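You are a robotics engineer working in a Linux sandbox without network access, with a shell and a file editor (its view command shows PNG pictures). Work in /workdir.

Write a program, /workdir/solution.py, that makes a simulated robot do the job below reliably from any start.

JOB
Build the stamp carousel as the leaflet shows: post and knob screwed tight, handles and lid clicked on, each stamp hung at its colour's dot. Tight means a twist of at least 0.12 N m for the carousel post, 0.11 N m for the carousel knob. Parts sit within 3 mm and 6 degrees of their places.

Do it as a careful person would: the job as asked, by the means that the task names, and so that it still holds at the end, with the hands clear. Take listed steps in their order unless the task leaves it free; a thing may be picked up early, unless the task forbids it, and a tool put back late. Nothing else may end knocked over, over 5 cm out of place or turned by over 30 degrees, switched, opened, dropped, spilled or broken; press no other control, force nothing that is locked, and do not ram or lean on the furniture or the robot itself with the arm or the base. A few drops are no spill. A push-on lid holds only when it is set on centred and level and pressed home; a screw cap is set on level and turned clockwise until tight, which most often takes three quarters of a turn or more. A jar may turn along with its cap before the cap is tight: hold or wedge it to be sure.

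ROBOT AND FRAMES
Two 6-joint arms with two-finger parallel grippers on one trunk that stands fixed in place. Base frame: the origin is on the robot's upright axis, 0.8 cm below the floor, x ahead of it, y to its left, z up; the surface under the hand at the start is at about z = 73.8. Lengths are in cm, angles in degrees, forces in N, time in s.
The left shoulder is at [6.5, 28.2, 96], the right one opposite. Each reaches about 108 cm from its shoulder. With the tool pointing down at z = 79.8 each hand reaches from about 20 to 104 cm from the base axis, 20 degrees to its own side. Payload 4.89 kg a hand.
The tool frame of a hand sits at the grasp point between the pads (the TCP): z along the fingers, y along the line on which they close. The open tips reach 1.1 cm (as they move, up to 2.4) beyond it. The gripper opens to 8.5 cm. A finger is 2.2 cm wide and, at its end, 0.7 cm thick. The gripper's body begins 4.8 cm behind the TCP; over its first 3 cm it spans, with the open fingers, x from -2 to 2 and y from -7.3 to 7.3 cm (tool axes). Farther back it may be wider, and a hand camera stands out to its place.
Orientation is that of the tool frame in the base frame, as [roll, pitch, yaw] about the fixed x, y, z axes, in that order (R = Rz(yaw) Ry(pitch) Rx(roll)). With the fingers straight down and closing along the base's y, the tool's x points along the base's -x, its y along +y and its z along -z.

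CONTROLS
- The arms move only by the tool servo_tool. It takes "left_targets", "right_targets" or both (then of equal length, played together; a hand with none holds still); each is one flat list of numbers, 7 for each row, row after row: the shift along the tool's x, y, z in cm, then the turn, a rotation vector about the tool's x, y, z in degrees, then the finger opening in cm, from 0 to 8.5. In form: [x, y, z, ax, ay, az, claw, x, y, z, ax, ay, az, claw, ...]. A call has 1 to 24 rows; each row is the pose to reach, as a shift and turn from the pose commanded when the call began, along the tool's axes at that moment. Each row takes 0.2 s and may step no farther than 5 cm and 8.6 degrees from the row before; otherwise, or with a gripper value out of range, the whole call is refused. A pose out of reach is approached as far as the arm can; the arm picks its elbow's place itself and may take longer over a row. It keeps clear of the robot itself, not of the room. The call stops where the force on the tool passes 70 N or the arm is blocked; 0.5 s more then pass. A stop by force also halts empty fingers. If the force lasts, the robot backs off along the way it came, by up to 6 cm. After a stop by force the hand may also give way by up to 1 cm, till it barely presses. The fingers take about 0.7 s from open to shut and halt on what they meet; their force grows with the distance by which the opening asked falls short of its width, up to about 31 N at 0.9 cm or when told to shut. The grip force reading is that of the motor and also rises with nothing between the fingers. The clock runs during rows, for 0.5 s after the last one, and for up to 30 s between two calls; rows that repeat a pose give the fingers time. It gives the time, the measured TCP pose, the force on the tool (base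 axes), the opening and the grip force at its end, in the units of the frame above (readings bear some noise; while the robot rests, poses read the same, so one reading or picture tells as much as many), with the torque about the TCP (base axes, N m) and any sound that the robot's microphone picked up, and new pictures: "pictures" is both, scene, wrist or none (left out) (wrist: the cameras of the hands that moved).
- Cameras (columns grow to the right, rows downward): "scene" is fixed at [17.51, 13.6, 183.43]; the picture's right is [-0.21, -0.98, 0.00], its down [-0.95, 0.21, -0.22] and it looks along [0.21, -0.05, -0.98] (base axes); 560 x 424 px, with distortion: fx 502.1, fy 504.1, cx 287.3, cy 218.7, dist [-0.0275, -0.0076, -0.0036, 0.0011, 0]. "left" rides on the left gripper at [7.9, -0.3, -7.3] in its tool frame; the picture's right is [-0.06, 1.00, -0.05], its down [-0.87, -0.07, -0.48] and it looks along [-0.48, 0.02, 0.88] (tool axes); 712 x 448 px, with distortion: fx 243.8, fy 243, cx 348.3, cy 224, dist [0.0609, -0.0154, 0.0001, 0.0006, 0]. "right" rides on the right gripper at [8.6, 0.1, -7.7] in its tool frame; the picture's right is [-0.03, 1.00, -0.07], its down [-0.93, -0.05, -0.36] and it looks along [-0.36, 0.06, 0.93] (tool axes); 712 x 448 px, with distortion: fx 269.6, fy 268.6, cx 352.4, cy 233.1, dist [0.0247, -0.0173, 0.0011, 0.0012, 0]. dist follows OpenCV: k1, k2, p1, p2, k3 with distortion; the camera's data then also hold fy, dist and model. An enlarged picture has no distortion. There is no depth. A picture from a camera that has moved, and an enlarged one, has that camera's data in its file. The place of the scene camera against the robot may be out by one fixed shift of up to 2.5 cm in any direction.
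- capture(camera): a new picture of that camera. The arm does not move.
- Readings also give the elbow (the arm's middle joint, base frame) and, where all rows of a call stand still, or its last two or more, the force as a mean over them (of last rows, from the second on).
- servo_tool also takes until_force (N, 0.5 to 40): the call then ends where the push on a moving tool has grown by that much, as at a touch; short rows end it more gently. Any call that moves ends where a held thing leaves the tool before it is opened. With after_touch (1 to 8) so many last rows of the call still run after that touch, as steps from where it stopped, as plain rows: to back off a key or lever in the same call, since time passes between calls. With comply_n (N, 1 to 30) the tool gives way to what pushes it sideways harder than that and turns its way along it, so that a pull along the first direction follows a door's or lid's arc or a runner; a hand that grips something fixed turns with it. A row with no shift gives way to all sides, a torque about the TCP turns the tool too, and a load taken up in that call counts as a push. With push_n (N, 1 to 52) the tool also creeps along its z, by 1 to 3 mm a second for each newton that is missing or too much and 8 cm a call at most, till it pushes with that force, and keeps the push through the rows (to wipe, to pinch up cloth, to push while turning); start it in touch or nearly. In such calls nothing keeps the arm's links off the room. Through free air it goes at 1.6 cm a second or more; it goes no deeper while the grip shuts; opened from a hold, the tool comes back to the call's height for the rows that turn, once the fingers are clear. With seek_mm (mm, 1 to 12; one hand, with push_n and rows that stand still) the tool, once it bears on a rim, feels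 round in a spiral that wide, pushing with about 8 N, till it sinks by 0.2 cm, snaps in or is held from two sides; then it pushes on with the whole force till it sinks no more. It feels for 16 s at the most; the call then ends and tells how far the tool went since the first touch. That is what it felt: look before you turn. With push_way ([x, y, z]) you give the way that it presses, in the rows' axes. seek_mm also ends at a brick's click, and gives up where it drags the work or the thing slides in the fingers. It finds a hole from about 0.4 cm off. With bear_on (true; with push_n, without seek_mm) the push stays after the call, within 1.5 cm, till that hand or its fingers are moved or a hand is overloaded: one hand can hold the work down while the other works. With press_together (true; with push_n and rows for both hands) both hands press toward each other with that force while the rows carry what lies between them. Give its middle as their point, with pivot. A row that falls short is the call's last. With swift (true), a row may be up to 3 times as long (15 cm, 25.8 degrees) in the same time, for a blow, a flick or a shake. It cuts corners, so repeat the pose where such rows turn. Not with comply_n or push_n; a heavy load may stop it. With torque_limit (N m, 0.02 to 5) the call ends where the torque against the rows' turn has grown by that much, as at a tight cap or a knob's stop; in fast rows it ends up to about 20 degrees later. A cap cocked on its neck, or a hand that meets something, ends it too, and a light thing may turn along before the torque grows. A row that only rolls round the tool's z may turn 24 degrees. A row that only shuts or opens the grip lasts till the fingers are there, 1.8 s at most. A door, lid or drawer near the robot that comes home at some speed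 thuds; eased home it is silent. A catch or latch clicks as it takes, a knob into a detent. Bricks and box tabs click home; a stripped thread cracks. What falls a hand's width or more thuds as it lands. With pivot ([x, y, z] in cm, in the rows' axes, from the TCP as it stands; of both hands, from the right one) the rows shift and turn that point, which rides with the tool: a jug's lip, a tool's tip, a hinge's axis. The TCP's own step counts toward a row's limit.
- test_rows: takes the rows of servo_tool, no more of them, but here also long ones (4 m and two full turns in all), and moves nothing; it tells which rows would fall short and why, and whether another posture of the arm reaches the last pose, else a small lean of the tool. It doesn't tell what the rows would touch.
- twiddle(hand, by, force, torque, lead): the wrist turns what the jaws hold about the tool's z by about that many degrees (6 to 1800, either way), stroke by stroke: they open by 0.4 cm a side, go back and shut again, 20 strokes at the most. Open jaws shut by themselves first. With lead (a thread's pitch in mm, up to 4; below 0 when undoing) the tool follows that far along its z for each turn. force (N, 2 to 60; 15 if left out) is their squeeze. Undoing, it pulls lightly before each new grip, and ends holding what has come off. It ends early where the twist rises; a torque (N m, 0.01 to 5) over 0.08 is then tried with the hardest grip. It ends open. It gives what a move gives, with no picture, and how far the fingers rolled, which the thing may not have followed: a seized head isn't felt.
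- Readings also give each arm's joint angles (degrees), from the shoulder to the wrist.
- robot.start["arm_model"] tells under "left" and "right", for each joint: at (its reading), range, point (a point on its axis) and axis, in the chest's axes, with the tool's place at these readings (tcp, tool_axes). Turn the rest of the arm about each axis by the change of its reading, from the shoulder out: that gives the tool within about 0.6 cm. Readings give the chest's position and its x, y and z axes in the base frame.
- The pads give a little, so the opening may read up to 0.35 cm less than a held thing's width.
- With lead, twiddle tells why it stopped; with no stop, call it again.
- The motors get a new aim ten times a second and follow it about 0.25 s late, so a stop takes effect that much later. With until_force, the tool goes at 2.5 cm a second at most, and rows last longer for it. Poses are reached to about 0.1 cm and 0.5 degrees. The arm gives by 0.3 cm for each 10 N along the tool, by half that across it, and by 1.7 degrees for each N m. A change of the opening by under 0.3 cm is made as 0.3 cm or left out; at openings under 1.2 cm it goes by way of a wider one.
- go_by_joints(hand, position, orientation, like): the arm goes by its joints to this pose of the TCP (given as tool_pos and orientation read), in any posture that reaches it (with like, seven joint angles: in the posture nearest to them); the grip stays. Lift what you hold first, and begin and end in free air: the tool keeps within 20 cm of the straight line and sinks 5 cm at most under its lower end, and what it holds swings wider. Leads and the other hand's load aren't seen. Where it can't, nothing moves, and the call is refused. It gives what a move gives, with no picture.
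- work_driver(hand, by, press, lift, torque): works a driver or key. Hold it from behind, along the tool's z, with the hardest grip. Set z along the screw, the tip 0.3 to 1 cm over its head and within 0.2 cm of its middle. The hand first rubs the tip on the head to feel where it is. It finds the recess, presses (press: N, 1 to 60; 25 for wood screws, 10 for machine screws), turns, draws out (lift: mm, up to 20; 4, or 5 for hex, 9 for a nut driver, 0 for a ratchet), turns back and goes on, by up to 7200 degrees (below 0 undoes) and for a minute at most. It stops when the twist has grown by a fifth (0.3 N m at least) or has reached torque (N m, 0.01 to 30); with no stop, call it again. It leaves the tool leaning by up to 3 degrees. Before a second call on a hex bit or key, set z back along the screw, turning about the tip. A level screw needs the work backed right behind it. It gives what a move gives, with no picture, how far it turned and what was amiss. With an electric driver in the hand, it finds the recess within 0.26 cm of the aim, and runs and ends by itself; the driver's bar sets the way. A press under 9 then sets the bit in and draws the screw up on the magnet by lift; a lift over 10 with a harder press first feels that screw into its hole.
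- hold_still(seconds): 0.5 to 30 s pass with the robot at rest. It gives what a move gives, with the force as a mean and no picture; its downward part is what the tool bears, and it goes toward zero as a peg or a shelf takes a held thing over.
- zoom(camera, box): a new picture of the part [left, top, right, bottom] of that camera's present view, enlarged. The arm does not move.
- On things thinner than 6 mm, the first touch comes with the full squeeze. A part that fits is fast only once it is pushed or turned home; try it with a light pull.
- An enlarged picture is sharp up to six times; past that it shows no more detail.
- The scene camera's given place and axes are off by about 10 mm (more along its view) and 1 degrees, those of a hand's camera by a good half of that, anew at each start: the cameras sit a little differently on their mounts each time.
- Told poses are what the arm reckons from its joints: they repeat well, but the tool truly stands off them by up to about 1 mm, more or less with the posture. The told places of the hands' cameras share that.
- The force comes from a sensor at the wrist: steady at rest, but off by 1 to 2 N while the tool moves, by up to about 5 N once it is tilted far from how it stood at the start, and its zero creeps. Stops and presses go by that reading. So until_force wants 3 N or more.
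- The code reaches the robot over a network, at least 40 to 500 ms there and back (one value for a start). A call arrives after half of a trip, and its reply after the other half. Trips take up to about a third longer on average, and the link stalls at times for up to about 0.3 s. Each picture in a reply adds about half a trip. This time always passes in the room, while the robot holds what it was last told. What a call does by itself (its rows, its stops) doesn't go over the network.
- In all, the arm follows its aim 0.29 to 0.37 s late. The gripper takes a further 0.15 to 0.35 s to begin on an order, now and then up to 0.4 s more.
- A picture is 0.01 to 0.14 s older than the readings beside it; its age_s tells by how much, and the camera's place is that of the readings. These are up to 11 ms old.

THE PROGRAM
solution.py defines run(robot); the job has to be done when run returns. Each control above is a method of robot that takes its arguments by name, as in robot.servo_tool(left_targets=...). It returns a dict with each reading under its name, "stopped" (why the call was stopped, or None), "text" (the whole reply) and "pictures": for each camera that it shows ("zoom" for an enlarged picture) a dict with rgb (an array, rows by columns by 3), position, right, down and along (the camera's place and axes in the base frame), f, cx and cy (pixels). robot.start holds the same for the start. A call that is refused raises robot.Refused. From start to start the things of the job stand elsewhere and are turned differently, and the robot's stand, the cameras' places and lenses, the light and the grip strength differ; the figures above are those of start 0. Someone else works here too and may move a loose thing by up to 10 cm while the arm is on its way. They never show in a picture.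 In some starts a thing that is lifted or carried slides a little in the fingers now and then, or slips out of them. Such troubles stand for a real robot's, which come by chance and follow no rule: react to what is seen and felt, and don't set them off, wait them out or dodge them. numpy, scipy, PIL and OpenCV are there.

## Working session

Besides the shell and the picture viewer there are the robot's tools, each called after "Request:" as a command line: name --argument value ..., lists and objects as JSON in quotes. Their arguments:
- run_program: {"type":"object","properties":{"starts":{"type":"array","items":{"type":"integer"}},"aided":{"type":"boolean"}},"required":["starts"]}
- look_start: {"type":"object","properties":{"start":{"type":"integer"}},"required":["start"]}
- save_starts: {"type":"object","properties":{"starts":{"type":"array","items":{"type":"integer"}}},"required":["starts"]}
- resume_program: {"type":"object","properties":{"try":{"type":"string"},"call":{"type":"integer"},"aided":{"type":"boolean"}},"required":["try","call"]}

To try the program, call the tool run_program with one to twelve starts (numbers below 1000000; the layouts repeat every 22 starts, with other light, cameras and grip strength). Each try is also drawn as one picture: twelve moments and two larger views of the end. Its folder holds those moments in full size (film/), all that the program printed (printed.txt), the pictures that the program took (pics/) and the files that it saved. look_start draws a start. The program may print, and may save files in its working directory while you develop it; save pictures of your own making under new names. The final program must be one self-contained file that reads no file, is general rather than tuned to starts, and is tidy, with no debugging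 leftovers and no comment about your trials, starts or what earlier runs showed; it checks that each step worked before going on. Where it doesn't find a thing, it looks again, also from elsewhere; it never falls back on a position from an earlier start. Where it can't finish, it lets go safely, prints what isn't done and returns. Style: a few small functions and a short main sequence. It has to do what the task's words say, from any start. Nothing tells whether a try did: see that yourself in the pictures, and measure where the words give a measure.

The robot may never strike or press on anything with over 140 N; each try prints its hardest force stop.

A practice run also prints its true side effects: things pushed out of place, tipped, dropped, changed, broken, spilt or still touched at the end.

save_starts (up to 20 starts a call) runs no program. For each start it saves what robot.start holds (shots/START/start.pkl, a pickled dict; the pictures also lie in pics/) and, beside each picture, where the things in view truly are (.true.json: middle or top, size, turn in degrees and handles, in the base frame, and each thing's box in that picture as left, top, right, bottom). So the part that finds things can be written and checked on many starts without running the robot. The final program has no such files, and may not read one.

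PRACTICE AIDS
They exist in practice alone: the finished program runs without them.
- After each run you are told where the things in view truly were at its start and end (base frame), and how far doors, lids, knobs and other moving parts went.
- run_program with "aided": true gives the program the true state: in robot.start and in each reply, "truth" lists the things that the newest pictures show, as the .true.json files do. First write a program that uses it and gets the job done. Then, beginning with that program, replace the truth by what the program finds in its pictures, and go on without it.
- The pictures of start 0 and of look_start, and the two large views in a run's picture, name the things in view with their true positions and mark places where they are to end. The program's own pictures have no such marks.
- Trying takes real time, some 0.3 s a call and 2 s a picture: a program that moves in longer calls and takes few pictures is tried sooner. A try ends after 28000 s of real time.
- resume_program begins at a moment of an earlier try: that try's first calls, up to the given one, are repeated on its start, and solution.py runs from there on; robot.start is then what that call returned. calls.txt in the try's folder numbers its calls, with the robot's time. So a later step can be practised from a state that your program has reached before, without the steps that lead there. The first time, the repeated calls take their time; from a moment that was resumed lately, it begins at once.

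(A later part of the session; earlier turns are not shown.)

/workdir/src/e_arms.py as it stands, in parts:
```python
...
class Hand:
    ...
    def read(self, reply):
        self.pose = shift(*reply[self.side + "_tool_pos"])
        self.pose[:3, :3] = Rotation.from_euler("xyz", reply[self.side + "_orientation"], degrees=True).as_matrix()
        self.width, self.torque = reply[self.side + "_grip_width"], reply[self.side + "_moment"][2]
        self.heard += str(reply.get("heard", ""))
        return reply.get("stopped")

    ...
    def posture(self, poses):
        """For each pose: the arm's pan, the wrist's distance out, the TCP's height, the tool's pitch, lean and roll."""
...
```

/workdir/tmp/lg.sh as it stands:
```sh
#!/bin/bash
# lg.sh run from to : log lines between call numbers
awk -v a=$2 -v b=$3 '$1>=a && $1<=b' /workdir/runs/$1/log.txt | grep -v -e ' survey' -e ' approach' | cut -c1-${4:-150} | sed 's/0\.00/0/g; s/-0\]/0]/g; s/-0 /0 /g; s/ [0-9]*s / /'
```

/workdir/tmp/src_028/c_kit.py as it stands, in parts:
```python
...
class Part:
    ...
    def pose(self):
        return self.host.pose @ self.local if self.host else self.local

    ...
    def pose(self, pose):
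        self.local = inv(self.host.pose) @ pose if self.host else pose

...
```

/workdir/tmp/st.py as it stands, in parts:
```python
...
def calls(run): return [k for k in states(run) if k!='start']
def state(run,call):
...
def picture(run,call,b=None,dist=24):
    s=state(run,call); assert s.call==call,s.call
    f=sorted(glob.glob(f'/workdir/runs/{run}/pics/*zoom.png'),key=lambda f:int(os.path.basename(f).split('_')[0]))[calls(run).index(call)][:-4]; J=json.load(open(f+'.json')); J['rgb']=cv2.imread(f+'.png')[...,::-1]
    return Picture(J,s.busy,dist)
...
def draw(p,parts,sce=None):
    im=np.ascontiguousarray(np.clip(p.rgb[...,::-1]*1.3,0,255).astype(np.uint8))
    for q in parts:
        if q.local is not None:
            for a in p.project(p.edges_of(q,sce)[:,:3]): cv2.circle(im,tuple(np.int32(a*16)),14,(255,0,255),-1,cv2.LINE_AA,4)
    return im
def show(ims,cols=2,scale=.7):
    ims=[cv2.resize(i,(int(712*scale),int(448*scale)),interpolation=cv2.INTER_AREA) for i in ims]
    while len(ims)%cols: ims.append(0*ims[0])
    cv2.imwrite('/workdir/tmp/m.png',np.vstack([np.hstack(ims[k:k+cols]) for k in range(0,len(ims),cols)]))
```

Request:
run_program --starts '[44,47,49,36,17,18,19,20,51,53,56,48]' --aided true

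```text
start 44: the program ran to its end; ended at 2457 s after 873 calls; force stops 0; side effects: none; picture: runs/028_start44/film.png
truly, at the start (base frame, cm): brass bearing middle [63.3, 19.3, 74.3], turned -81.0 degrees; slotted disc middle [54.0, 44.5, 75.3], turned 107.0 degrees; grey collar middle [43.0, 4.2, 74.9], turned 52.0 degrees; red stamp block middle [38.5, -23.0, 75.6], turned -99.0 degrees; orange stamp block middle [29.1, 0.7, 75.4], turned 123.0 degrees; yellow stamp block middle [39.3, -17.5, 75.6], turned 45.0 degrees; green stamp block middle [31.8, 7.8, 75.6], turned 110.0 degrees; blue stamp block middle [30.4, -14.1, 75.6], turned -116.0 degrees; purple stamp block middle [38.4, -3.5, 75.6], turned 120.0 degrees; small ink pad middle [40.5, 17.7, 75.3], turned -38.0 degrees; carousel post middle [58.3, 20.6, 80.0], turned 154.0 degrees; carousel knob middle [35.2, 2.6, 75.8], turned -39.0 degrees; stamp handle middle [67.5, -7.1, 74.9], turned -132.0 degrees; stamp handle middle [68.7, -23.4, 74.9], turned 61.0 degrees; stamp handle middle [60.4, -33.3, 75.3], turned -98.0 degrees; stamp handle middle [55.0, -9.7, 75.4], turned 14.0 degrees
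truly, at the end (base frame, cm): brass bearing middle [51.4, 10.2, 82.5], turned -83.0 degrees; slotted disc middle [51.4, 10.2, 83.9], turned -90.0 degrees; grey collar middle [51.4, 10.2, 85.3], turned 49.0 degrees; red stamp block middle [51.3, 4.8, 79.8], turned -2.0 degrees; orange stamp block middle [56.0, 7.4, 79.8], turned -121.0 degrees; yellow stamp block middle [56.0, 12.8, 79.8], turned 120.0 degrees; green stamp block middle [51.3, 15.5, 79.8], turned 179.0 degrees; blue stamp block middle [46.7, 12.8, 79.8], turned -120.0 degrees; purple stamp block middle [46.7, 7.5, 79.8], turned 120.0 degrees; small ink pad middle [51.4, -2.0, 76.6], turned 90.0 degrees; carousel post middle [51.4, 10.2, 81.3], turned -23.0 degrees; carousel knob middle [51.4, 10.2, 87.2], turned 71.0 degrees; stamp handle middle [46.7, 7.5, 82.9], turned -98.0 degrees; stamp handle middle [56.0, 12.8, 82.9], turned 160.0 degrees; stamp handle middle [56.0, 7.4, 82.9], turned 88.0 degrees; stamp handle middle [51.3, 15.5, 82.9], turned -50.0 degrees
The carousel is built.

start 47: the program ran to its end; ended at 2530 s after 887 calls; force stops 0; side effects: none; picture: runs/028_start47/film.png
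truly, at the start (base frame, cm): brass bearing middle [80.3, 28.8, 73.7], turned 51.0 degrees; slotted disc middle [98.0, 45.7, 74.1], turned -74.0 degrees; grey collar middle [94.2, 34.9, 73.6], turned 170.0 degrees; red stamp block middle [76.8, -22.1, 74.4], turned -94.0 degrees; orange stamp block middle [71.0, -0.9, 74.4], turned -90.0 degrees; yellow stamp block middle [69.2, -7.4, 74.4], turned 121.0 degrees; green stamp block middle [69.7, -20.1, 74.4], turned 88.0 degrees; blue stamp block middle [66.0, -15.6, 74.4], turned 170.0 degrees; purple stamp block middle [64.7, 3.3, 74.4], turned -57.0 degrees; small ink pad middle [70.6, 33.3, 74.1], turned 79.0 degrees; carousel post middle [91.7, 26.0, 78.8], turned 128.0 degrees; carousel knob middle [72.4, 8.7, 74.6], turned -85.0 degrees; stamp handle middle [92.7, -6.4, 74.2], turned 92.0 degrees; stamp handle middle [105.4, -15.2, 73.6], turned -171.0 degrees; stamp handle middle [95.1, -31.2, 73.6], turned -143.0 degrees; stamp handle middle [86.9, -5.9, 74.2], turned -43.0 degrees
truly, at the end (base frame, cm): brass bearing middle [86.8, 14.9, 81.4], turned 58.0 degrees; slotted disc middle [86.8, 14.9, 82.9], turned -95.0 degrees; grey collar middle [86.7, 14.9, 84.3], turned 173.0 degrees; red stamp block middle [86.3, 9.5, 78.6], turned -5.0 degrees; orange stamp block middle [91.3, 11.8, 78.6], turned -126.0 degrees; yellow stamp block middle [91.6, 17.3, 78.6], turned 115.0 degrees; green stamp block middle [87.2, 20.3, 78.6], turned 175.0 degrees; blue stamp block middle [82.3, 18.0, 78.6], turned -124.0 degrees; purple stamp block middle [81.8, 12.6, 78.6], turned -64.0 degrees; small ink pad middle [85.6, 2.6, 75.4], turned 85.0 degrees; carousel post middle [86.8, 14.9, 80.2], turned -57.0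 degrees; carousel knob middle [86.8, 14.9, 86.2], turned 53.0 degrees; stamp handle middle [81.8, 12.6, 81.9], turned 93.0 degrees; stamp handle middle [91.6, 17.3, 81.9], turned 178.0 degrees; stamp handle middle [82.3, 18.0, 81.9], turned -128.0 degrees; stamp handle middle [91.3, 11.8, 81.9], turned 23.0 degrees
The carousel is built.

start 49: the program ran to its end; ended at 2427 s after 817 calls; force stops 0; side effects: none; picture: runs/028_start49/film.png
truly, at the start (base frame, cm): brass bearing middle [47.2, 29.3, 74.5], turned 74.0 degrees; slotted disc middle [59.4, 47.9, 75.0], turned -134.0 degrees; grey collar middle [51.7, 11.8, 74.5], turned -33.0 degrees; red stamp block middle [49.7, -6.7, 75.2], turned -9.0 degrees; orange stamp block middle [42.5, -1.7, 75.2], turned -133.0 degrees; yellow stamp block middle [53.8, -31.2, 74.7], turned 89.0 degrees; green stamp block middle [53.5, -15.8, 75.2], turned -119.0 degrees; blue stamp block middle [43.1, -10.0, 75.2], turned 84.0 degrees; purple stamp block middle [41.4, -26.9, 75.2], turned -177.0 degrees; small ink pad middle [58.3, 36.1, 74.9], turned -97.0 degrees; carousel post middle [65.8, 29.3, 79.6], turned 40.0 degrees; carousel knob middle [47.5, 8.4, 75.4], turned -133.0 degrees; stamp handle middle [73.2, -6.1, 74.9], turned -3.0 degrees; stamp handle middle [67.3, -14.9, 75.1], turned 1.0 degrees; stamp handle middle [79.3, -21.0, 74.5], turned 34.0 degrees; stamp handle middle [64.4, -8.7, 75.1], turned 29.0 degrees
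truly, at the end (base frame, cm): brass bearing middle [61.3, 18.0, 82.2], turned 68.0 degrees; slotted disc middle [61.3, 18.1, 83.6], turned -89.0 degrees; grey collar middle [61.3, 18.1, 85.0], turned -39.0 degrees; red stamp block middle [61.3, 12.6, 79.4], turned 0.0 degrees; orange stamp block middle [65.9, 15.4, 79.4], turned -119.0 degrees; yellow stamp block middle [65.9, 20.8, 79.4], turned 117.0 degrees; green stamp block middle [61.1, 23.4, 79.4], turned -179.0 degrees; blue stamp block middle [56.6, 20.6, 79.4], turned 62.0 degrees; purple stamp block middle [56.6, 15.2, 79.4], turned 121.0 degrees; small ink pad middle [61.7, 5.8, 76.2], turned -88.0 degrees; carousel post middle [61.3, 18.1, 81.0], turned -20.0 degrees; carousel knob middle [61.3, 18.1, 86.9], turned -138.0 degrees; stamp handle middle [56.6, 15.2, 82.6], turned -55.0 degrees; stamp handle middle [65.9, 15.4, 82.6], turned 11.0 degrees; stamp handle middle [65.9, 20.8, 82.6], turned 172.0 degrees; stamp handle middle [61.3, 12.6, 82.6], turned -6.0 degrees
The carousel is built.

start 36: the program ran to its end; ended at 2759 s after 1004 calls; force stops 0; side effects: none; picture: runs/028_start36/film.png
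truly, at the start (base frame, cm): brass bearing middle [31.1, 12.9, 74.1], turned 105.0 degrees; slotted disc middle [49.5, 44.1, 74.6], turned 42.0 degrees; grey collar middle [35.9, 10.2, 74.1], turned 3.0 degrees; red stamp block middle [26.5, -14.7, 74.8], turned -104.0 degrees; orange stamp block middle [25.7, 0.1, 74.8], turned 178.0 degrees; yellow stamp block middle [31.4, -31.3, 74.8], turned -34.0 degrees; green stamp block middle [42.8, -32.6, 74.8], turned 46.0 degrees; blue stamp block middle [32.1, -9.2, 74.8], turned 71.0 degrees; purple stamp block middle [35.8, -32.3, 74.8], turned 124.0 degrees; small ink pad middle [32.1, 25.8, 74.5], turned 175.0 degrees; carousel post middle [52.1, 26.1, 79.4], turned -91.0 degrees; carousel knob middle [31.4, 4.2, 75.0], turned -24.0 degrees; stamp handle middle [56.3, -13.0, 74.7], turned 3.0 degrees; stamp handle middle [55.8, -18.0, 74.6], turned -106.0 degrees; stamp handle middle [64.5, -24.1, 74.1], turned -101.0 degrees; stamp handle middle [46.7, -6.5, 74.7], turned 31.0 degrees
truly, at the end (base frame, cm): slotted disc middle [45.7, 13.9, 83.6], turned -88.0 degrees; grey collar middle [45.7, 13.9, 85.1], turned 33.0 degrees; red stamp block middle [45.8, 8.3, 79.2], turned -179.0 degrees; orange stamp block middle [50.6, 11.3, 79.2], turned 62.0 degrees; yellow stamp block middle [31.5, -31.3, 74.8], turned -34.0 degrees; blue stamp block middle [40.7, 16.6, 79.2], turned 64.0 degrees; purple stamp block middle [40.9, 10.8, 79.2], turned 123.0 degrees; small ink pad middle [32.1, 25.8, 74.5], turned 175.0 degrees; carousel post middle [45.7, 13.9, 80.8], turned -142.0 degrees; carousel knob middle [45.7, 13.9, 87.1], turned 75.0 degrees; stamp handle middle [40.7, 16.6, 82.6], turned -46.0 degrees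; stamp handle middle [50.6, 11.3, 82.6], turned -129.0 degrees; stamp handle middle [50.4, 17.0, 82.6], turned 72.0 degrees; stamp handle middle [45.8, 8.3, 82.6], turned -5.0 degrees; stamp handle middle [45.3, 19.6, 82.6], turned 109.0 degrees; stamp handle middle [40.9, 10.8, 82.6], turned -15.0 degrees
Trouble: no clear way for the right hand
Trouble: no clear way for the right hand
Trouble: no clear way for the right hand
Trouble: the yellow is not in its place
Trouble: the yellow is not to be found
Trouble: the yellow is not to be found
Trouble: the yellow is not to be found
Trouble: the yellow is not to be found
Not done: yellow stamp, ink pad, lid, last look

start 17: the program ran to its end; ended at 2503 s after 767 calls; force stops 0; side effects: none; picture: runs/028_start17/film.png
truly, at the start (base frame, cm): brass bearing middle [56.4, 18.6, 74.0], turned -152.0 degrees; slotted disc middle [76.3, 44.9, 74.5], turned -81.0 degrees; grey collar middle [58.6, 14.5, 74.0], turned -136.0 degrees; red stamp block middle [60.5, -34.6, 74.2], turned -131.0 degrees; orange stamp block middle [66.0, -20.0, 74.7], turned 179.0 degrees; yellow stamp block middle [60.9, -0.7, 74.7], turned 64.0 degrees; green stamp block middle [50.8, 13.5, 74.7], turned -90.0 degrees; blue stamp block middle [55.7, -28.4, 74.7], turned -137.0 degrees; purple stamp block middle [65.4, -11.5, 74.7], turned 35.0 degrees; small ink pad middle [57.0, 27.5, 74.4], turned 146.0 degrees; carousel post middle [73.2, 28.3, 79.1], turned 176.0 degrees; carousel knob middle [54.5, 7.2, 74.9], turned -140.0 degrees; stamp handle middle [84.2, -2.0, 74.0], turned -2.0 degrees; stamp handle middle [81.4, -15.3, 74.6], turned 95.0 degrees; stamp handle middle [86.5, -25.0, 74.0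], turned -62.0 degrees; stamp handle middle [75.4, -6.9, 74.6], turned 60.0 degrees
truly, at the end (base frame, cm): brass bearing middle [70.2, 14.9, 81.7], turned -144.0 degrees; slotted disc middle [70.3, 14.9, 83.1], turned -88.0 degrees; grey collar middle [70.3, 14.9, 84.5], turned -153.0 degrees; red stamp block middle [70.5, 9.5, 78.9], turned -176.0 degrees; orange stamp block middle [75.1, 12.5, 78.9], turned -115.0 degrees; yellow stamp block middle [60.9, -0.7, 74.7], turned 64.0 degrees; green stamp block middle [70.0, 20.2, 78.9], turned -178.0 degrees; blue stamp block middle [65.4, 17.3, 78.9], turned -117.0 degrees; purple stamp block middle [65.7, 12.0, 78.9], turned 122.0 degrees; small ink pad middle [57.0, 27.5, 74.4], turned 146.0 degrees; carousel post middle [70.2, 14.9, 80.4], turned 50.0 degrees; carousel knob middle [70.2, 14.9, 86.4], turned -154.0 degrees; stamp handle middle [65.7, 12.0, 82.1], turned -115.0 degrees; stamp handle middle [65.4, 17.3, 82.1], turned 173.0 degrees; stamp handle middle [75.1, 12.5, 82.1], turned -3.0 degrees; stamp handle middle [70.0, 20.2, 82.1], turned 53.0 degrees
Trouble: there is no way to take hold of the handle
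Trouble: the purple does not sit as it should
Trouble: there is no way to take hold of the handle
Trouble: there is no way to take hold of the handle
Trouble: there is no way to take hold of the handle
Trouble: there is no way to take hold of the handle
Trouble: there is no way to take hold of the handle
Trouble: there is no way to take hold of the handle
Trouble: there is no way to take hold of the handle
Trouble: there is no way to take hold of the handle
Not done: yellow stamp, ink pad, lid, last look

start 18: the program ran to its end; ended at 2776 s after 941 calls; force stops 0; side effects: none; picture: runs/028_start18/film.png
truly, at the start (base frame, cm): brass bearing middle [78.5, 26.3, 74.8], turned -127.0 degrees; slotted disc middle [77.0, 46.9, 75.3], turned -177.0 degrees; grey collar middle [72.6, 24.3, 74.8], turned 135.0 degrees; red stamp block middle [78.4, -29.7, 75.6], turned 67.0 degrees; orange stamp block middle [65.3, -27.2, 75.6], turned 160.0 degrees; yellow stamp block middle [64.1, -18.4, 75.6], turned -39.0 degrees; green stamp block middle [62.7, -0.9, 75.6], turned 107.0 degrees; blue stamp block middle [74.9, -7.3, 75.6], turned -87.0 degrees; purple stamp block middle [63.1, -10.3, 75.6], turned -169.0 degrees; small ink pad middle [61.4, 30.6, 75.3], turned 33.0 degrees; carousel post middle [87.0, 27.0, 80.2], turned -80.0 degrees; carousel knob middle [67.8, 5.4, 75.8], turned 164.0 degrees; stamp handle middle [94.0, -4.6, 75.1], turned -54.0 degrees; stamp handle middle [106.3, -13.4, 74.8], turned 15.0 degrees; stamp handle middle [89.9, -28.6, 75.4], turned -64.0 degrees; stamp handle middle [84.7, -5.7, 75.4], turned -167.0 degrees
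truly, at the end (base frame, cm): brass bearing middle [80.8, 15.2, 82.9], turned -134.0 degrees; slotted disc middle [80.7, 15.2, 84.3], turned -84.0 degrees; grey collar middle [80.7, 15.2, 85.8], turned 140.0 degrees; red stamp block middle [81.4, 9.6, 80.0], turned -175.0 degrees; orange stamp block middle [86.0, 12.9, 80.0], turned -115.0 degrees; yellow stamp block middle [85.2, 18.4, 80.0], turned -56.0 degrees; green stamp block middle [80.2, 20.7, 80.0], turned -174.0 degrees; blue stamp block middle [75.6, 17.5, 80.0], turned -114.0 degrees; purple stamp block middle [76.2, 12.0, 80.0], turned 126.0 degrees; small ink pad middle [81.9, 2.5, 76.6], turned 96.0 degrees; carousel post middle [80.7, 15.2, 81.6], turned -34.0 degrees; carousel knob middle [80.7, 15.2, 87.8], turned -166.0 degrees; stamp handle middle [85.2, 18.4, 83.3], turned 148.0 degrees; stamp handle middle [86.0, 12.9, 83.3], turned 79.0 degrees; stamp handle middle [81.4, 9.6, 83.3], turned -41.0 degrees; stamp handle middle [76.2, 12.0, 83.3], turned 89.0 degrees
Trouble: the collar has moved
Trouble: the right arm fell short
Trouble: the right arm fell short
Trouble: the purple does not sit as it should
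The carousel is built.

start 19: the program ran to its end; ended at 2613 s after 883 calls; force stops 0; side effects: none; picture: runs/028_start19/film.png
truly, at the start (base frame, cm): brass bearing middle [39.7, 6.8, 73.3], turned -7.0 degrees; slotted disc middle [50.4, 50.6, 73.8], turned -74.0 degrees; grey collar middle [45.3, 9.8, 73.3], turned -171.0 degrees; red stamp block middle [48.2, -33.5, 73.4], turned -154.0 degrees; orange stamp block middle [35.1, 5.1, 74.0], turned 164.0 degrees; yellow stamp block middle [49.3, -17.9, 74.0], turned -10.0 degrees; green stamp block middle [52.2, -23.8, 74.0], turned 121.0 degrees; blue stamp block middle [36.3, -22.4, 74.0], turned -138.0 degrees; purple stamp block middle [41.6, 1.0, 74.0], turned -116.0 degrees; small ink pad middle [36.5, 24.7, 73.7], turned 63.0 degrees; carousel post middle [57.2, 26.9, 78.4], turned -111.0 degrees; carousel knob middle [35.7, 12.4, 74.2], turned 108.0 degrees; stamp handle middle [59.4, -7.6, 73.9], turned -179.0 degrees; stamp handle middle [65.4, -17.1, 73.7], turned 38.0 degrees; stamp handle middle [66.0, -22.1, 73.7], turned 39.0 degrees; stamp handle middle [54.2, -9.5, 75.5], turned 100.0 degrees
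truly, at the end (base frame, cm): brass bearing middle [53.6, 16.1, 81.0], turned -10.0 degrees; slotted disc middle [53.5, 16.0, 82.4], turned -87.0 degrees; grey collar middle [53.5, 16.0, 83.8], turned -146.0 degrees; red stamp block middle [53.8, 10.7, 78.2], turned -179.0 degrees; orange stamp block middle [58.4, 13.5, 78.2], turned -115.0 degrees; yellow stamp block middle [58.1, 18.9, 78.2], turned -56.0 degrees; green stamp block middle [53.3, 21.3, 78.2], turned -176.0 degrees; blue stamp block middle [48.7, 18.4, 78.2], turned -115.0 degrees; purple stamp block middle [49.0, 13.0, 78.2], turned -54.0 degrees; small ink pad middle [54.3, 4.0, 75.0], turned 93.0 degrees; carousel post middle [53.5, 16.1, 79.7], turned 58.0 degrees; carousel knob middle [53.5, 16.1, 85.7], turned 118.0 degrees; stamp handle middle [58.4, 13.5, 81.4], turned 36.0 degrees; stamp handle middle [49.0, 13.0, 81.4], turned 101.0 degrees; stamp handle middle [58.1, 18.9, 81.4], turned -38.0 degrees; stamp handle middle [53.3, 21.3, 81.4], turned 163.0 degrees
Trouble: the collar has moved
Trouble: the collar slipped from the fingers
The carousel is built.

start 20: the program ran to its end; ended at 2789 s after 977 calls; force stops 0; side effects: none; picture: runs/028_start20/film.png
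truly, at the start (base frame, cm): brass bearing middle [38.0, 24.0, 75.0], turned 138.0 degrees; slotted disc middle [63.7, 49.6, 75.5], turned 40.0 degrees; grey collar middle [43.8, 16.8, 75.0], turned 103.0 degrees; red stamp block middle [38.6, 11.2, 75.7], turned 52.0 degrees; orange stamp block middle [41.6, -22.3, 75.5], turned 74.0 degrees; yellow stamp block middle [30.0, -6.3, 75.7], turned -57.0 degrees; green stamp block middle [42.1, -11.8, 75.7], turned 63.0 degrees; blue stamp block middle [37.0, -10.0, 75.7], turned -133.0 degrees; purple stamp block middle [32.0, -14.5, 75.7], turned 87.0 degrees; small ink pad middle [39.0, 37.0, 75.4], turned 100.0 degrees; carousel post middle [59.7, 34.1, 80.2], turned 76.0 degrees; carousel knob middle [39.7, 16.5, 75.9], turned -132.0 degrees; stamp handle middle [63.7, 5.4, 75.2], turned -44.0 degrees; stamp handle middle [66.5, -6.4, 75.0], turned -43.0 degrees; stamp handle middle [60.4, -17.6, 75.2], turned -57.0 degrees; stamp handle middle [57.1, -0.8, 75.6], turned -5.0 degrees
truly, at the end (base frame, cm): slotted disc middle [54.3, 23.3, 84.1], turned -98.0 degrees; grey collar middle [54.3, 23.3, 85.6], turned 115.0 degrees; red stamp block middle [53.6, 18.0, 79.9], turned -8.0 degrees; orange stamp block middle [58.5, 20.0, 79.9], turned 53.0 degrees; yellow stamp block middle [59.4, 25.4, 79.9], turned -68.0 degrees; green stamp block middle [55.0, 28.8, 79.9], turned 172.0 degrees; blue stamp block middle [50.0, 26.7, 79.9], turned -127.0 degrees; purple stamp block middle [49.3, 21.3, 79.9], turned 112.0 degrees; small ink pad middle [53.0, 11.2, 76.7], turned 84.0 degrees; carousel post middle [54.3, 23.3, 81.5], turned 44.0 degrees; carousel knob middle [54.3, 23.3, 87.5], turned 108.0 degrees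; stamp handle middle [59.4, 25.4, 83.2], turned 86.0 degrees; stamp handle middle [58.5, 20.0, 83.2], turned 96.0 degrees; stamp handle middle [49.3, 21.3, 83.2], turned -11.0 degrees; stamp handle middle [53.6, 18.0, 83.2], turned -106.0 degrees; stamp handle middle [50.0, 26.7, 83.2], turned 92.0 degrees
Trouble: the orange has moved
Trouble: no clear way for the right hand
Trouble: no clear way for the right hand
Trouble: no clear way for the right hand
Trouble: no clear way for the left hand
Trouble: no clear way for the left hand
Trouble: no clear way for the left hand
Trouble: the purple does not sit as it should
The carousel is built.

start 51: the program ran to its end; ended at 2562 s after 905 calls; force stops 0; side effects: none; picture: runs/028_start51/film.png
truly, at the start (base frame, cm): brass bearing middle [63.1, 28.4, 74.9], turned 76.0 degrees; slotted disc middle [74.4, 47.3, 75.4], turned 84.0 degrees; grey collar middle [64.5, 17.5, 74.9], turned -166.0 degrees; red stamp block middle [80.5, -28.5, 75.1], turned 1.0 degrees; orange stamp block middle [70.2, -29.5, 75.1], turned 77.0 degrees; yellow stamp block middle [57.9, -10.6, 75.6], turned -154.0 degrees; green stamp block middle [61.8, -22.6, 75.6], turned -169.0 degrees; blue stamp block middle [74.3, -13.3, 75.6], turned 49.0 degrees; purple stamp block middle [66.7, 6.5, 75.6], turned 72.0 degrees; small ink pad middle [57.9, 37.6, 75.3], turned 153.0 degrees; carousel post middle [76.9, 32.9, 80.0], turned -84.0 degrees; carousel knob middle [63.1, 11.5, 75.8], turned -92.0 degrees; stamp handle middle [84.0, 0.1, 75.5], turned 19.0 degrees; stamp handle middle [90.0, -9.9, 75.3], turned -13.0 degrees; stamp handle middle [88.6, -20.9, 75.5], turned 126.0 degrees; stamp handle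 middle [77.9, -0.5, 75.5], turned 10.0 degrees
truly, at the end (base frame, cm): brass bearing middle [75.6, 20.6, 82.6], turned 82.0 degrees; slotted disc middle [75.6, 20.5, 84.0], turned -83.0 degrees; grey collar middle [75.6, 20.6, 85.4], turned -176.0 degrees; red stamp block middle [76.2, 15.2, 79.8], turned 6.0 degrees; orange stamp block middle [80.6, 18.3, 79.8], turned 67.0 degrees; yellow stamp block middle [79.8, 23.7, 79.8], turned -54.0 degrees; green stamp block middle [75.1, 25.8, 79.8], turned -173.0 degrees; blue stamp block middle [70.7, 22.6, 79.8], turned 67.0 degrees; purple stamp block middle [71.4, 17.4, 79.8], turned 128.0 degrees; small ink pad middle [77.1, 8.5, 76.7], turned -83.0 degrees; carousel post middle [75.6, 20.6, 81.3], turned 37.0 degrees; carousel knob middle [75.6, 20.6, 87.3], turned 112.0 degrees; stamp handle middle [79.8, 23.7, 83.0], turned 70.0 degrees; stamp handle middle [80.6, 18.3, 83.0], turned -50.0 degrees; stamp handle middle [76.2, 15.2, 83.0], turned 151.0 degrees; stamp handle middle [71.4, 17.4, 83.0], turned 44.0 degrees
Trouble: the handle slipped from the fingers
Trouble: the handle slipped from the fingers
The carousel is built.

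start 53: the program ran to its end; ended at 2467 s after 895 calls; force stops 0; side effects: none; picture: runs/028_start53/film.png
truly, at the start (base frame, cm): brass bearing middle [79.7, 23.1, 73.3], turned -55.0 degrees; slotted disc middle [86.1, 32.5, 73.8], turned -40.0 degrees; grey collar middle [89.4, 1.3, 73.3], turned 139.0 degrees; red stamp block middle [66.0, -28.2, 74.0], turned -69.0 degrees; orange stamp block middle [71.6, -22.3, 74.0], turned 53.0 degrees; yellow stamp block middle [62.8, 4.5, 74.0], turned 81.0 degrees; green stamp block middle [76.2, -40.3, 74.0], turned -28.0 degrees; blue stamp block middle [58.2, -26.7, 74.0], turned -109.0 degrees; purple stamp block middle [62.3, -36.9, 74.0], turned -31.0 degrees; small ink pad middle [71.0, 22.2, 73.7], turned 126.0 degrees; carousel post middle [85.4, 17.3, 78.5], turned -6.0 degrees; carousel knob middle [66.8, -0.9, 74.2], turned -144.0 degrees; stamp handle middle [90.1, -20.1, 73.7], turned 24.0 degrees; stamp handle middle [88.4, -30.2, 73.9], turned 145.0 degrees; stamp handle middle [86.2, -39.9, 73.9], turned 64.0 degrees; stamp handle middle [78.5, -19.9, 75.5], turned 0.0 degrees
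truly, at the end (base frame, cm): brass bearing middle [81.2, 4.3, 81.1], turned -66.0 degrees; slotted disc middle [81.1, 4.3, 82.6], turned -95.0 degrees; grey collar middle [81.1, 4.3, 84.0], turned 144.0 degrees; red stamp block middle [80.7, -1.2, 78.3], turned -4.0 degrees; orange stamp block middle [85.6, 1.1, 78.3], turned 57.0 degrees; yellow stamp block middle [86.1, 6.6, 78.3], turned 118.0 degrees; green stamp block middle [81.6, 9.8, 78.3], turned -4.0 degrees; blue stamp block middle [76.6, 7.4, 78.3], turned -124.0 degrees; purple stamp block middle [76.2, 2.0, 78.3], turned -64.0 degrees; small ink pad middle [80.5, -8.1, 75.1], turned -93.0 degrees; carousel post middle [81.2, 4.3, 79.9], turned 14.0 degrees; carousel knob middle [81.2, 4.3, 85.9], turned 3.0 degrees; stamp handle middle [76.6, 7.4, 81.6], turned -31.0 degrees; stamp handle middle [86.1, 6.6, 81.6], turned 7.0 degrees; stamp handle middle [85.6, 1.1, 81.6], turned 168.0 degrees; stamp handle middle [81.6, 9.8, 81.6], turned 19.0 degrees
The carousel is built.

start 56: the program ran to its end; ended at 2630 s after 948 calls; force stops 0; side effects: none; picture: runs/028_start56/film.png
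truly, at the start (base frame, cm): brass bearing middle [79.1, 20.7, 73.4], turned -153.0 degrees; slotted disc middle [79.2, 39.3, 73.8], turned -55.0 degrees; grey collar middle [77.1, 29.5, 73.4], turned -78.0 degrees; red stamp block middle [66.7, -8.0, 74.1], turned -73.0 degrees; orange stamp block middle [63.4, -30.2, 74.1], turned -74.0 degrees; yellow stamp block middle [57.9, -14.1, 74.1], turned 79.0 degrees; green stamp block middle [56.0, -7.3, 73.9], turned 65.0 degrees; blue stamp block middle [74.4, -27.8, 74.1], turned -123.0 degrees; purple stamp block middle [56.3, -28.9, 74.0], turned 167.0 degrees; small ink pad middle [66.1, 17.8, 73.8], turned 168.0 degrees; carousel post middle [82.8, 18.6, 78.4], turned 72.0 degrees; carousel knob middle [66.9, -0.9, 74.2], turned 110.0 degrees; stamp handle middle [91.3, -21.3, 73.4], turned -131.0 degrees; stamp handle middle [105.0, -24.5, 73.4], turned -71.0 degrees; stamp handle middle [95.1, -36.9, 73.4], turned 150.0 degrees; stamp handle middle [80.0, -11.1, 73.9], turned 26.0 degrees
truly, at the end (base frame, cm): brass bearing middle [78.3, 8.2, 81.0], turned -166.0 degrees; slotted disc middle [78.3, 8.2, 82.3], turned -91.0 degrees; grey collar middle [78.3, 8.2, 83.7], turned -80.0 degrees; red stamp block middle [78.2, 2.9, 78.2], turned -1.0 degrees; orange stamp block middle [82.9, 5.5, 78.2], turned -122.0 degrees; yellow stamp block middle [83.0, 10.9, 78.2], turned 119.0 degrees; green stamp block middle [78.3, 13.5, 78.2], turned 179.0 degrees; blue stamp block middle [73.7, 10.9, 78.2], turned -120.0 degrees; purple stamp block middle [73.7, 5.7, 78.2], turned 119.0 degrees; small ink pad middle [78.2, -3.8, 75.1], turned -90.0 degrees; carousel post middle [78.3, 8.2, 79.7], turned 173.0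 degrees; carousel knob middle [78.3, 8.2, 85.6], turned -114.0 degrees; stamp handle middle [78.2, 2.9, 81.4], turned -114.0 degrees; stamp handle middle [83.0, 10.9, 81.4], turned -60.0 degrees; stamp handle middle [73.7, 5.7, 81.4], turned 146.0 degrees; stamp handle middle [82.9, 5.5, 81.4], turned -14.0 degrees
The carousel is built.

start 48: the program ran to its end; ended at 2730 s after 937 calls; force stops 0; side effects: none; picture: runs/028_start48/film.png
truly, at the start (base frame, cm): brass bearing middle [41.1, 20.4, 74.5], turned -111.0 degrees; slotted disc middle [64.0, 42.1, 75.0], turned 105.0 degrees; grey collar middle [51.4, 24.2, 74.5], turned 12.0 degrees; red stamp block middle [42.2, -32.5, 75.0], turned 14.0 degrees; orange stamp block middle [49.5, -29.0, 75.2], turned 139.0 degrees; yellow stamp block middle [44.7, -16.5, 75.2], turned -110.0 degrees; green stamp block middle [30.3, -19.0, 75.2], turned 38.0 degrees; blue stamp block middle [36.5, -10.2, 75.2], turned -13.0 degrees; purple stamp block middle [38.3, -4.1, 75.2], turned -77.0 degrees; small ink pad middle [38.0, 27.4, 74.9], turned 114.0 degrees; carousel post middle [60.0, 22.3, 79.6], turned -48.0 degrees; carousel knob middle [39.7, 7.9, 75.4], turned -39.0 degrees; stamp handle middle [56.4, -12.7, 75.1], turned 19.0 degrees; stamp handle middle [64.8, -20.5, 74.5], turned 61.0 degrees; stamp handle middle [58.2, -35.5, 74.5], turned 57.0 degrees; stamp handle middle [49.2, -11.0, 76.7], turned -128.0 degrees
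truly, at the end (base frame, cm): brass bearing middle [54.0, 12.7, 82.2], turned -119.0 degrees; slotted disc middle [54.0, 12.7, 83.6], turned -97.0 degrees; grey collar middle [54.0, 12.7, 85.0], turned 53.0 degrees; red stamp block middle [53.3, 7.3, 79.4], turned -6.0 degrees; orange stamp block middle [58.3, 9.4, 79.4], turned 52.0 degrees; yellow stamp block middle [59.0, 14.9, 79.4], turned -65.0 degrees; green stamp block middle [54.5, 18.0, 79.4], turned -4.0 degrees; blue stamp block middle [49.6, 16.0, 79.4], turned 56.0 degrees; purple stamp block middle [49.0, 10.6, 79.4], turned -66.0 degrees; small ink pad middle [52.9, 0.5, 76.2], turned 85.0 degrees; carousel post middle [54.0, 12.7, 81.0], turned 157.0 degrees; carousel knob middle [54.0, 12.7, 86.9], turned -158.0 degrees; stamp handle middle [49.6, 16.0, 82.6], turned 111.0 degrees; stamp handle middle [49.0, 10.6, 82.6], turned -149.0 degrees; stamp handle middle [59.0, 14.9, 82.6], turned 165.0 degrees; stamp handle middle [54.5, 18.0, 82.6], turned -177.0 degrees
Trouble: the collar does not go into its place
Trouble: the yellow does not sit as it should
Trouble: the pad does not sit as it should
Trouble: the fingers did not close on the pad as they should
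Trouble: the fingers did not close on the pad as they should
The carousel is built.
```

```bash
cd /workdir; grep -n -e TROUBLE -e DONE runs/028_start36/log.txt | tail -12 | cut -c1-100; tmp/lg.sh 028_start36 720 860 170
```

```text
256:474 1415s DONE red stamp
300:546 1590s DONE blue stamp
340:611 1755s DONE orange stamp
393:695 1953s DONE purple stamp
406:715 2008s TROUBLE no clear way for the right hand 
414:732 2053s TROUBLE no clear way for the right hand 
427:753 2102s TROUBLE no clear way for the right hand 
487:870 2382s TROUBLE the yellow is not in its place 
496:907 2484s TROUBLE the yellow is not to be found 
503:939 2573s TROUBLE the yellow is not to be found 
511:970 2656s TROUBLE the yellow is not to be found 
519:1001 2743s TROUBLE the yellow is not to be found 
724 find yellow 0.66 [31.39 -31.33 74.74] 0.66 moved [0.04 0.06 0.85] ERR[-0.01 -0.03 -0.06] t0
724 seated? handle 33.88 -4.01 83.70
724 plan handle right 5.08 8 2.33 1.10 [[4, 76, 75, 54, 0, 0.0], [17, 26, 81, 19, -24, -130.0]]
728 find handle 0.52 [64.51 -24.10 74.05] 83.77 moved [0.04 0.03 0.14] ERR[-0.09 0 -0.05] t84
728 seated? handle 33.90 -4.03 83.77
728 plan handle right 5.18 9 2.33 1.10 [[4, 76, 75, 54, 0, -0.0], [17, 26, 81, 19, -24, -131.0]]
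732 find yellow 0.67 [31.39 -31.31 74.76] 0.79 moved [0.02 -0.02 1.09] ERR[-0.01 -0.01 -0.04] t0
732 TROUBLE no clear way for the right hand 
737 find yellow 0.68 [31.39 -31.33 74.73] 0.50 moved [0.02 0.03 0.63] ERR[-0.01 -0.03 -0.07] t0
737 seated? handle 33.90 -4.03 83.77
737 plan handle right 8.19 9 2.33 1.10 [[4, 76, 75, 54, 0, -0.0], [17, 26, 81, 19, -24, -131.0]]
741 find handle 0.53 [64.54 -24.10 74.03] 83.56 moved [0.03 0.02 0.20] ERR[-0.06 0 -0.07] t84
741 seated? handle 33.92 -4.05 83.56
741 plan handle right 8.08 5 2.33 1.10 [[4, 76, 75, 54, 0, -0.0], [17, 26, 81, 19, -24, -131.0]]
745 find yellow 0.68 [31.40 -31.32 74.73] 0.86 moved [0.01 0 1.15] ERR[0 -0.02 -0.07] t0
747 confirm handle 0.63 [0.02 0 0.03] 0.09
749 confirm handle 0.59 [0.01 0 0.02] 0.02
750 grip 2.37 2.33
751 in hand handle 0.48 [0.01 0.04 -0.07] -0.01 ERR[-0.05 -0.01 -0.06] t84
753 TROUBLE no clear way for the right hand 
762 find yellow 0.67 [31.41 -31.32 74.75] 1.35 moved [0.02 0.02 1.38] ERR[0.01 -0.02 -0.05] t0
762 seated? handle 33.90 -4.07 83.40
762 plan handle right 0.19 1 2.33 1.10 [[4, 48, 76, -7, -0, 0.0], [25, 29, 76, -5, -2, -25.0]]
767 find handle 0.54 [64.57 -24.07 74.06] 83.75 moved [0.03 -0.03 0.39] ERR[-0.03 0.03 -0.04] t84
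767 seated? handle 33.92 -4.05 83.75
767 plan handle right 0.16 1 2.33 1.10 [[4, 49, 76, -6, 0, 0.0], [25, 29, 76, -5, -2, -25.0]]
769 confirm handle 0.59 [0 0.03 0] 0.14
773 confirm handle 0.55 [0 -0.01 0] 0.14
774 grip 2.37 2.33
775 in hand handle 0.49 [-0.03 0.01 0] 0.47 ERR[-0.06 -0.06 -0.03] t84
779 in hand handle 0.59 [-0.05 0.01 0.02] 0.13 ERR[-0.04 0 -0.01] t85
779 slide 0.02 [-0.01 0.01 0.01] [0 -0.34 0.02]
788 find handle 0.50 [36.64 -13.13 74.61] 83.73 moved [0.01 0.06 0.66] ERR[-0.06 -0.03 0.01] t84
788 seated? handle 18.90 -3.49 83.73
788 plan handle right 3.12 4 2.33 1.10 [[16, 53, 76, 53, 12, -9.0], [17, 26, 81, 19, -24, -130.0]]
792 find yellow 0.66 [31.39 -31.32 74.80] 1.66 moved [0.04 -0.03 1.67] ERR[-0.01 -0.02 0] t0
794 confirm handle 0.67 [0.03 0.02 0.04] 0.03
798 confirm handle 0.59 [-0.01 -0.01 -0.02] 0.02
799 grip 2.37 2.33
800 in hand handle 0.50 [0.03 0.04 -0.06] -0.33 ERR[-0.10 -0.04 -0.06] t84
805 in hand handle 0.44 [0.01 0.04 -0.03] 0.06 ERR[-0.03 0.02 -0.04] t0
805 slide 0.01 [-0.02 0 0.03] [0.07 0.39 -0.04]
806 confirm yellow 0.54 [0.01 0.04 -0.01] 0.58
808 touch handle [-0.05 -0.01 -0.08] [0.01 0.09 0.40]
816 confirm handle 0.63 [-0.06 0.07 0] 0.02
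826 find handle 0.64 [31.53 -31.23 78.30] 0.08 moved [0.07 -0.13 0.44] ERR[0.03 0.07 0] t0
826 seated? handle 0.03 0.17 0
830 find yellow 0.49 [31.52 -31.23 77.40] 0.20 moved [0.02 -0.15 0.38] ERR[0.01 0.07 0.15] t0
830 seated? yellow 51.81 -4.27 24.66
830 plan yellow right 2.82 23 2.33 1.10 [[-2, 22, 82, 15, -4, 14.0], [38, 66, 86, 10, 12, -50.0]]
836 find yellow 0.54 [31.49 -31.26 77.32] 0.34 moved [0.04 0.07 1.39] ERR[-0.02 0.02 0.07] t0
836 plan yellow right 2.49 25 2.33 1.10 [[-3, 22, 82, 15, -3, 13.0], [38, 66, 86, 10, 12, -50.0]]
840 find disc 0.60 [45.65 13.95 83.58] 0.16 moved [0.05 -0.02 0.22] ERR[-0.05 0.05 -0.02] t0
843 confirm yellow 0.50 [0 0.02 0] 1.64
847 confirm yellow 0.43 [-0.02 -0.01 -0.01] 0.56
848 grip 2.32 2.33
849 in hand yellow 0.34 [0.02 0.01 -0.01] 0.33 ERR[0.01 0.02 0.04] t0
854 in hand yellow 0.14 [-0.04 0.02 0.05] 0.13 ERR[22.93 50.85 6.60] t0
854 slide 0.04 [-0.06 0.01 0.06] [-0.06 -0.20 0.02]
855 confirm disc 0.44 [0.01 0 0] 0.04
```

```bash
cd /workdir && tmp/lg.sh 028_start36 695 716 170;  awk '$1>=805 && $1<=826' runs/028_start36/log.txt | cut -c1-200; tmp/lg.sh 028_start36 856 940 150; cat > tmp/q.py <<'E'
exec(open('tmp/st.py').read())
run='028_start36'
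ims=[]
for c in (806,816,823,826,849,854):
    c=max(k for k in calls(run) if k<=c)
    ims.append(draw(picture(run,c),[]))
show(ims,3,.6)
E
python3 tmp/q.py; sed -n 806,822p runs/028_start36/calls.txt
```

```text
695 find purple 0.52 [40.87 10.86 81.68] 0.07 moved [0.06 -0.21 0.38] ERR[-0.03 -0.05 0.03] t0
695 seated? purple 0.11 0.02 0.26
695 DONE purple stamp
699 find yellow 0.67 [31.40 -31.32 74.75] 0.35 moved [0.07 0.12 2.52] ERR[0 -0.02 -0.05] t0
699 seated? handle 33.79 -4.01 84.28
699 plan handle right 3.57 2 2.33 1.10 [[4, 70, 76, 39, 0, 1.0], [28, 29, 81, 28, -37, -132.0]]
703 find handle 0.56 [64.48 -24.12 74.07] 83.75 moved [0.08 0.01 0.53] ERR[-0.02 -0.02 -0.03] t84
703 seated? handle 33.86 -4.03 83.75
703 plan handle right 4.25 9 2.33 1.10 [[4, 76, 75, 54, -0, 0.0], [17, 26, 81, 19, -24, -131.0]]
707 find yellow 0.66 [31.41 -31.32 74.76] 2.83 moved [0.01 0 2.85] ERR[0.01 -0.02 -0.04] t0
709 confirm handle 0.63 [0.01 -0.01 0.02] 0.06
711 confirm handle 0.59 [0 0.02 0] 0.04
712 grip 2.37 2.33
713 in hand handle 0.50 [-0.02 0.04 -0.04] 0.09 ERR[-0.05 -0.05 -0.02] t84
715 TROUBLE no clear way for the right hand 
805 2219s in hand handle 0.44 [0.01 0.04 -0.03] 0.06 ERR[-0.03 0.02 -0.04] t0
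805 2219s slide 0.01 [-0.02 0.00 0.03] [0.07 0.39 -0.04]
806 2219s confirm yellow 0.54 [0.01 0.04 -0.01] 0.58
807 2222s approach [-0.00 -0.01 -0.01] [-0.24 0.20 0.29]
808 2225s touch handle [-0.05 -0.01 -0.08] [0.01 0.09 0.40]
816 2249s confirm handle 0.63 [-0.06 0.07 -0.00] 0.02
826 2262s find handle 0.64 [31.53 -31.23 78.30] 0.08 moved [0.07 -0.13 0.44] ERR[0.03 0.07 0.00] t0
826 2262s seated? handle 0.03 0.17 0.00
861 touch yellow [0.04 -0.01 0.09] [0.06 -0.08 0.14]
870 find yellow 0.11 [50.36 16.97 81.73] 0.13 moved [0.02 -0.13 73.63] ERR[18.86 48.27 4.48] t0
870 TROUBLE the yellow is not in its place 
876 find yellow 0.11 [50.35 16.97 81.71] 0.18 moved [0.02 -0.11 41.93] ERR[18.86 48.28 4.45] t0
880 find yellow 0.34 [45.04 11.01 76.80] 97.11 moved [8.00 4.80 122.05] ERR[11.56 40.90 2.31] t0
885 find yellow 0.01 [44.89 12.05 77.14] 100.30 moved [1.04 -0.34 47.89] ERR[11.02 43.81 2.78] t0
885 levelled 0.02 [44.64 11.99 77.07] ERR[13.14 43.29 -0.19] t0
907 find yellow 0.18 [31.49 -31.21 77.17] 1.69 moved [0.05 0.12 0.94] ERR[-0.02 0.01 -0.08] t0
907 TROUBLE the yellow is not to be found 
912 find yellow 0.17 [31.39 -31.31 77.23] 1.60 moved [0.09 0.07 2.56] ERR[-0.04 0 -0.02] t0
916 find yellow 0.19 [31.39 -31.25 77.24] 1.20 moved [0.09 0.05 0.90] ERR[-0.11 0 -0.01] t0
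939 find yellow 0.19 [31.44 -31.18 77.24] 1.71 moved [0.14 -0.06 1.41] ERR[-0.03 0.05 -0.01] t0
939 TROUBLE the yellow is not to be found 
806 2219.3 s zoom
807 2222.2 s servo_tool
808 2225.2 s servo_tool
809 2227.0 s servo_tool
810 2229.6 s servo_tool
811 2232.6 s servo_tool
812 2238.2 s servo_tool
813 2239.6 s servo_tool
814 2245.5 s servo_tool
815 2249.8 s servo_tool
816 2249.9 s zoom
817 2251.2 s servo_tool
818 2252.1 s servo_tool
819 2252.9 s servo_tool
820 2253.8 s servo_tool
821 2254.7 s servo_tool
822 2255.6 s servo_tool
```

View /workdir/tmp/m.png

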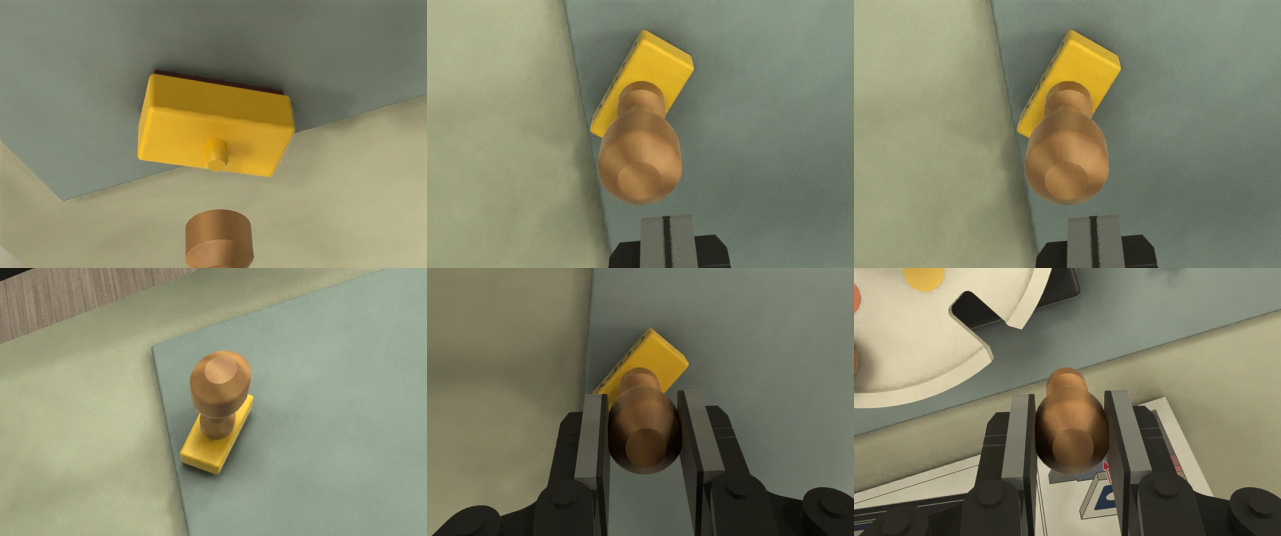

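```bash
cd /workdir && cat > tmp/q.py <<'E'
exec(open('tmp/st.py').read())
run='028_start36'
for c in (806,816,824,826):
    b=state(run,c); print(b.call,b.busy.side,b.busy.pose[:3,3],b.busy.posture(b.busy.pose),[h.pose[:3,3] for h in b.hands])
E
python3 tmp/q.py; cp solution.py tmp/sol_028.py; cat > solution.py <<'E'
def run(robot):
    s = robot.start
    print(s["text"][:1500])
    for k in s:
        if 'joint' in k or 'elbow' in k: print(k, s[k])
E
```

```text
806 right [ 31.76 -30.19  83.66] [[  17.16   25.9    83.66   19.04  -23.53 -130.54]] [array([ 33.92,  44.88, 112.04]), array([ 31.76, -30.19,  83.66])]
816 left [ 32.12 -30.57  85.62] [[-60.22  65.96  85.62   0.     0.    60.32]] [array([ 32.12, -30.57,  85.62]), array([ 34.03, -45.03, 111.94])]
824 left [ 41.63 -23.22  86.37] [[-45.94  62.33  86.37   1.66 -15.28  18.61]] [array([ 41.63, -23.22,  86.37]), array([ 34.03, -45.03, 111.94])]
826 left [ 41.78 -37.87  87.91] [[-46.25  77.78  87.91  15.85 -41.44  31.21]] [array([ 41.78, -37.87,  87.91]), array([ 34.03, -45.03, 111.94])]
```

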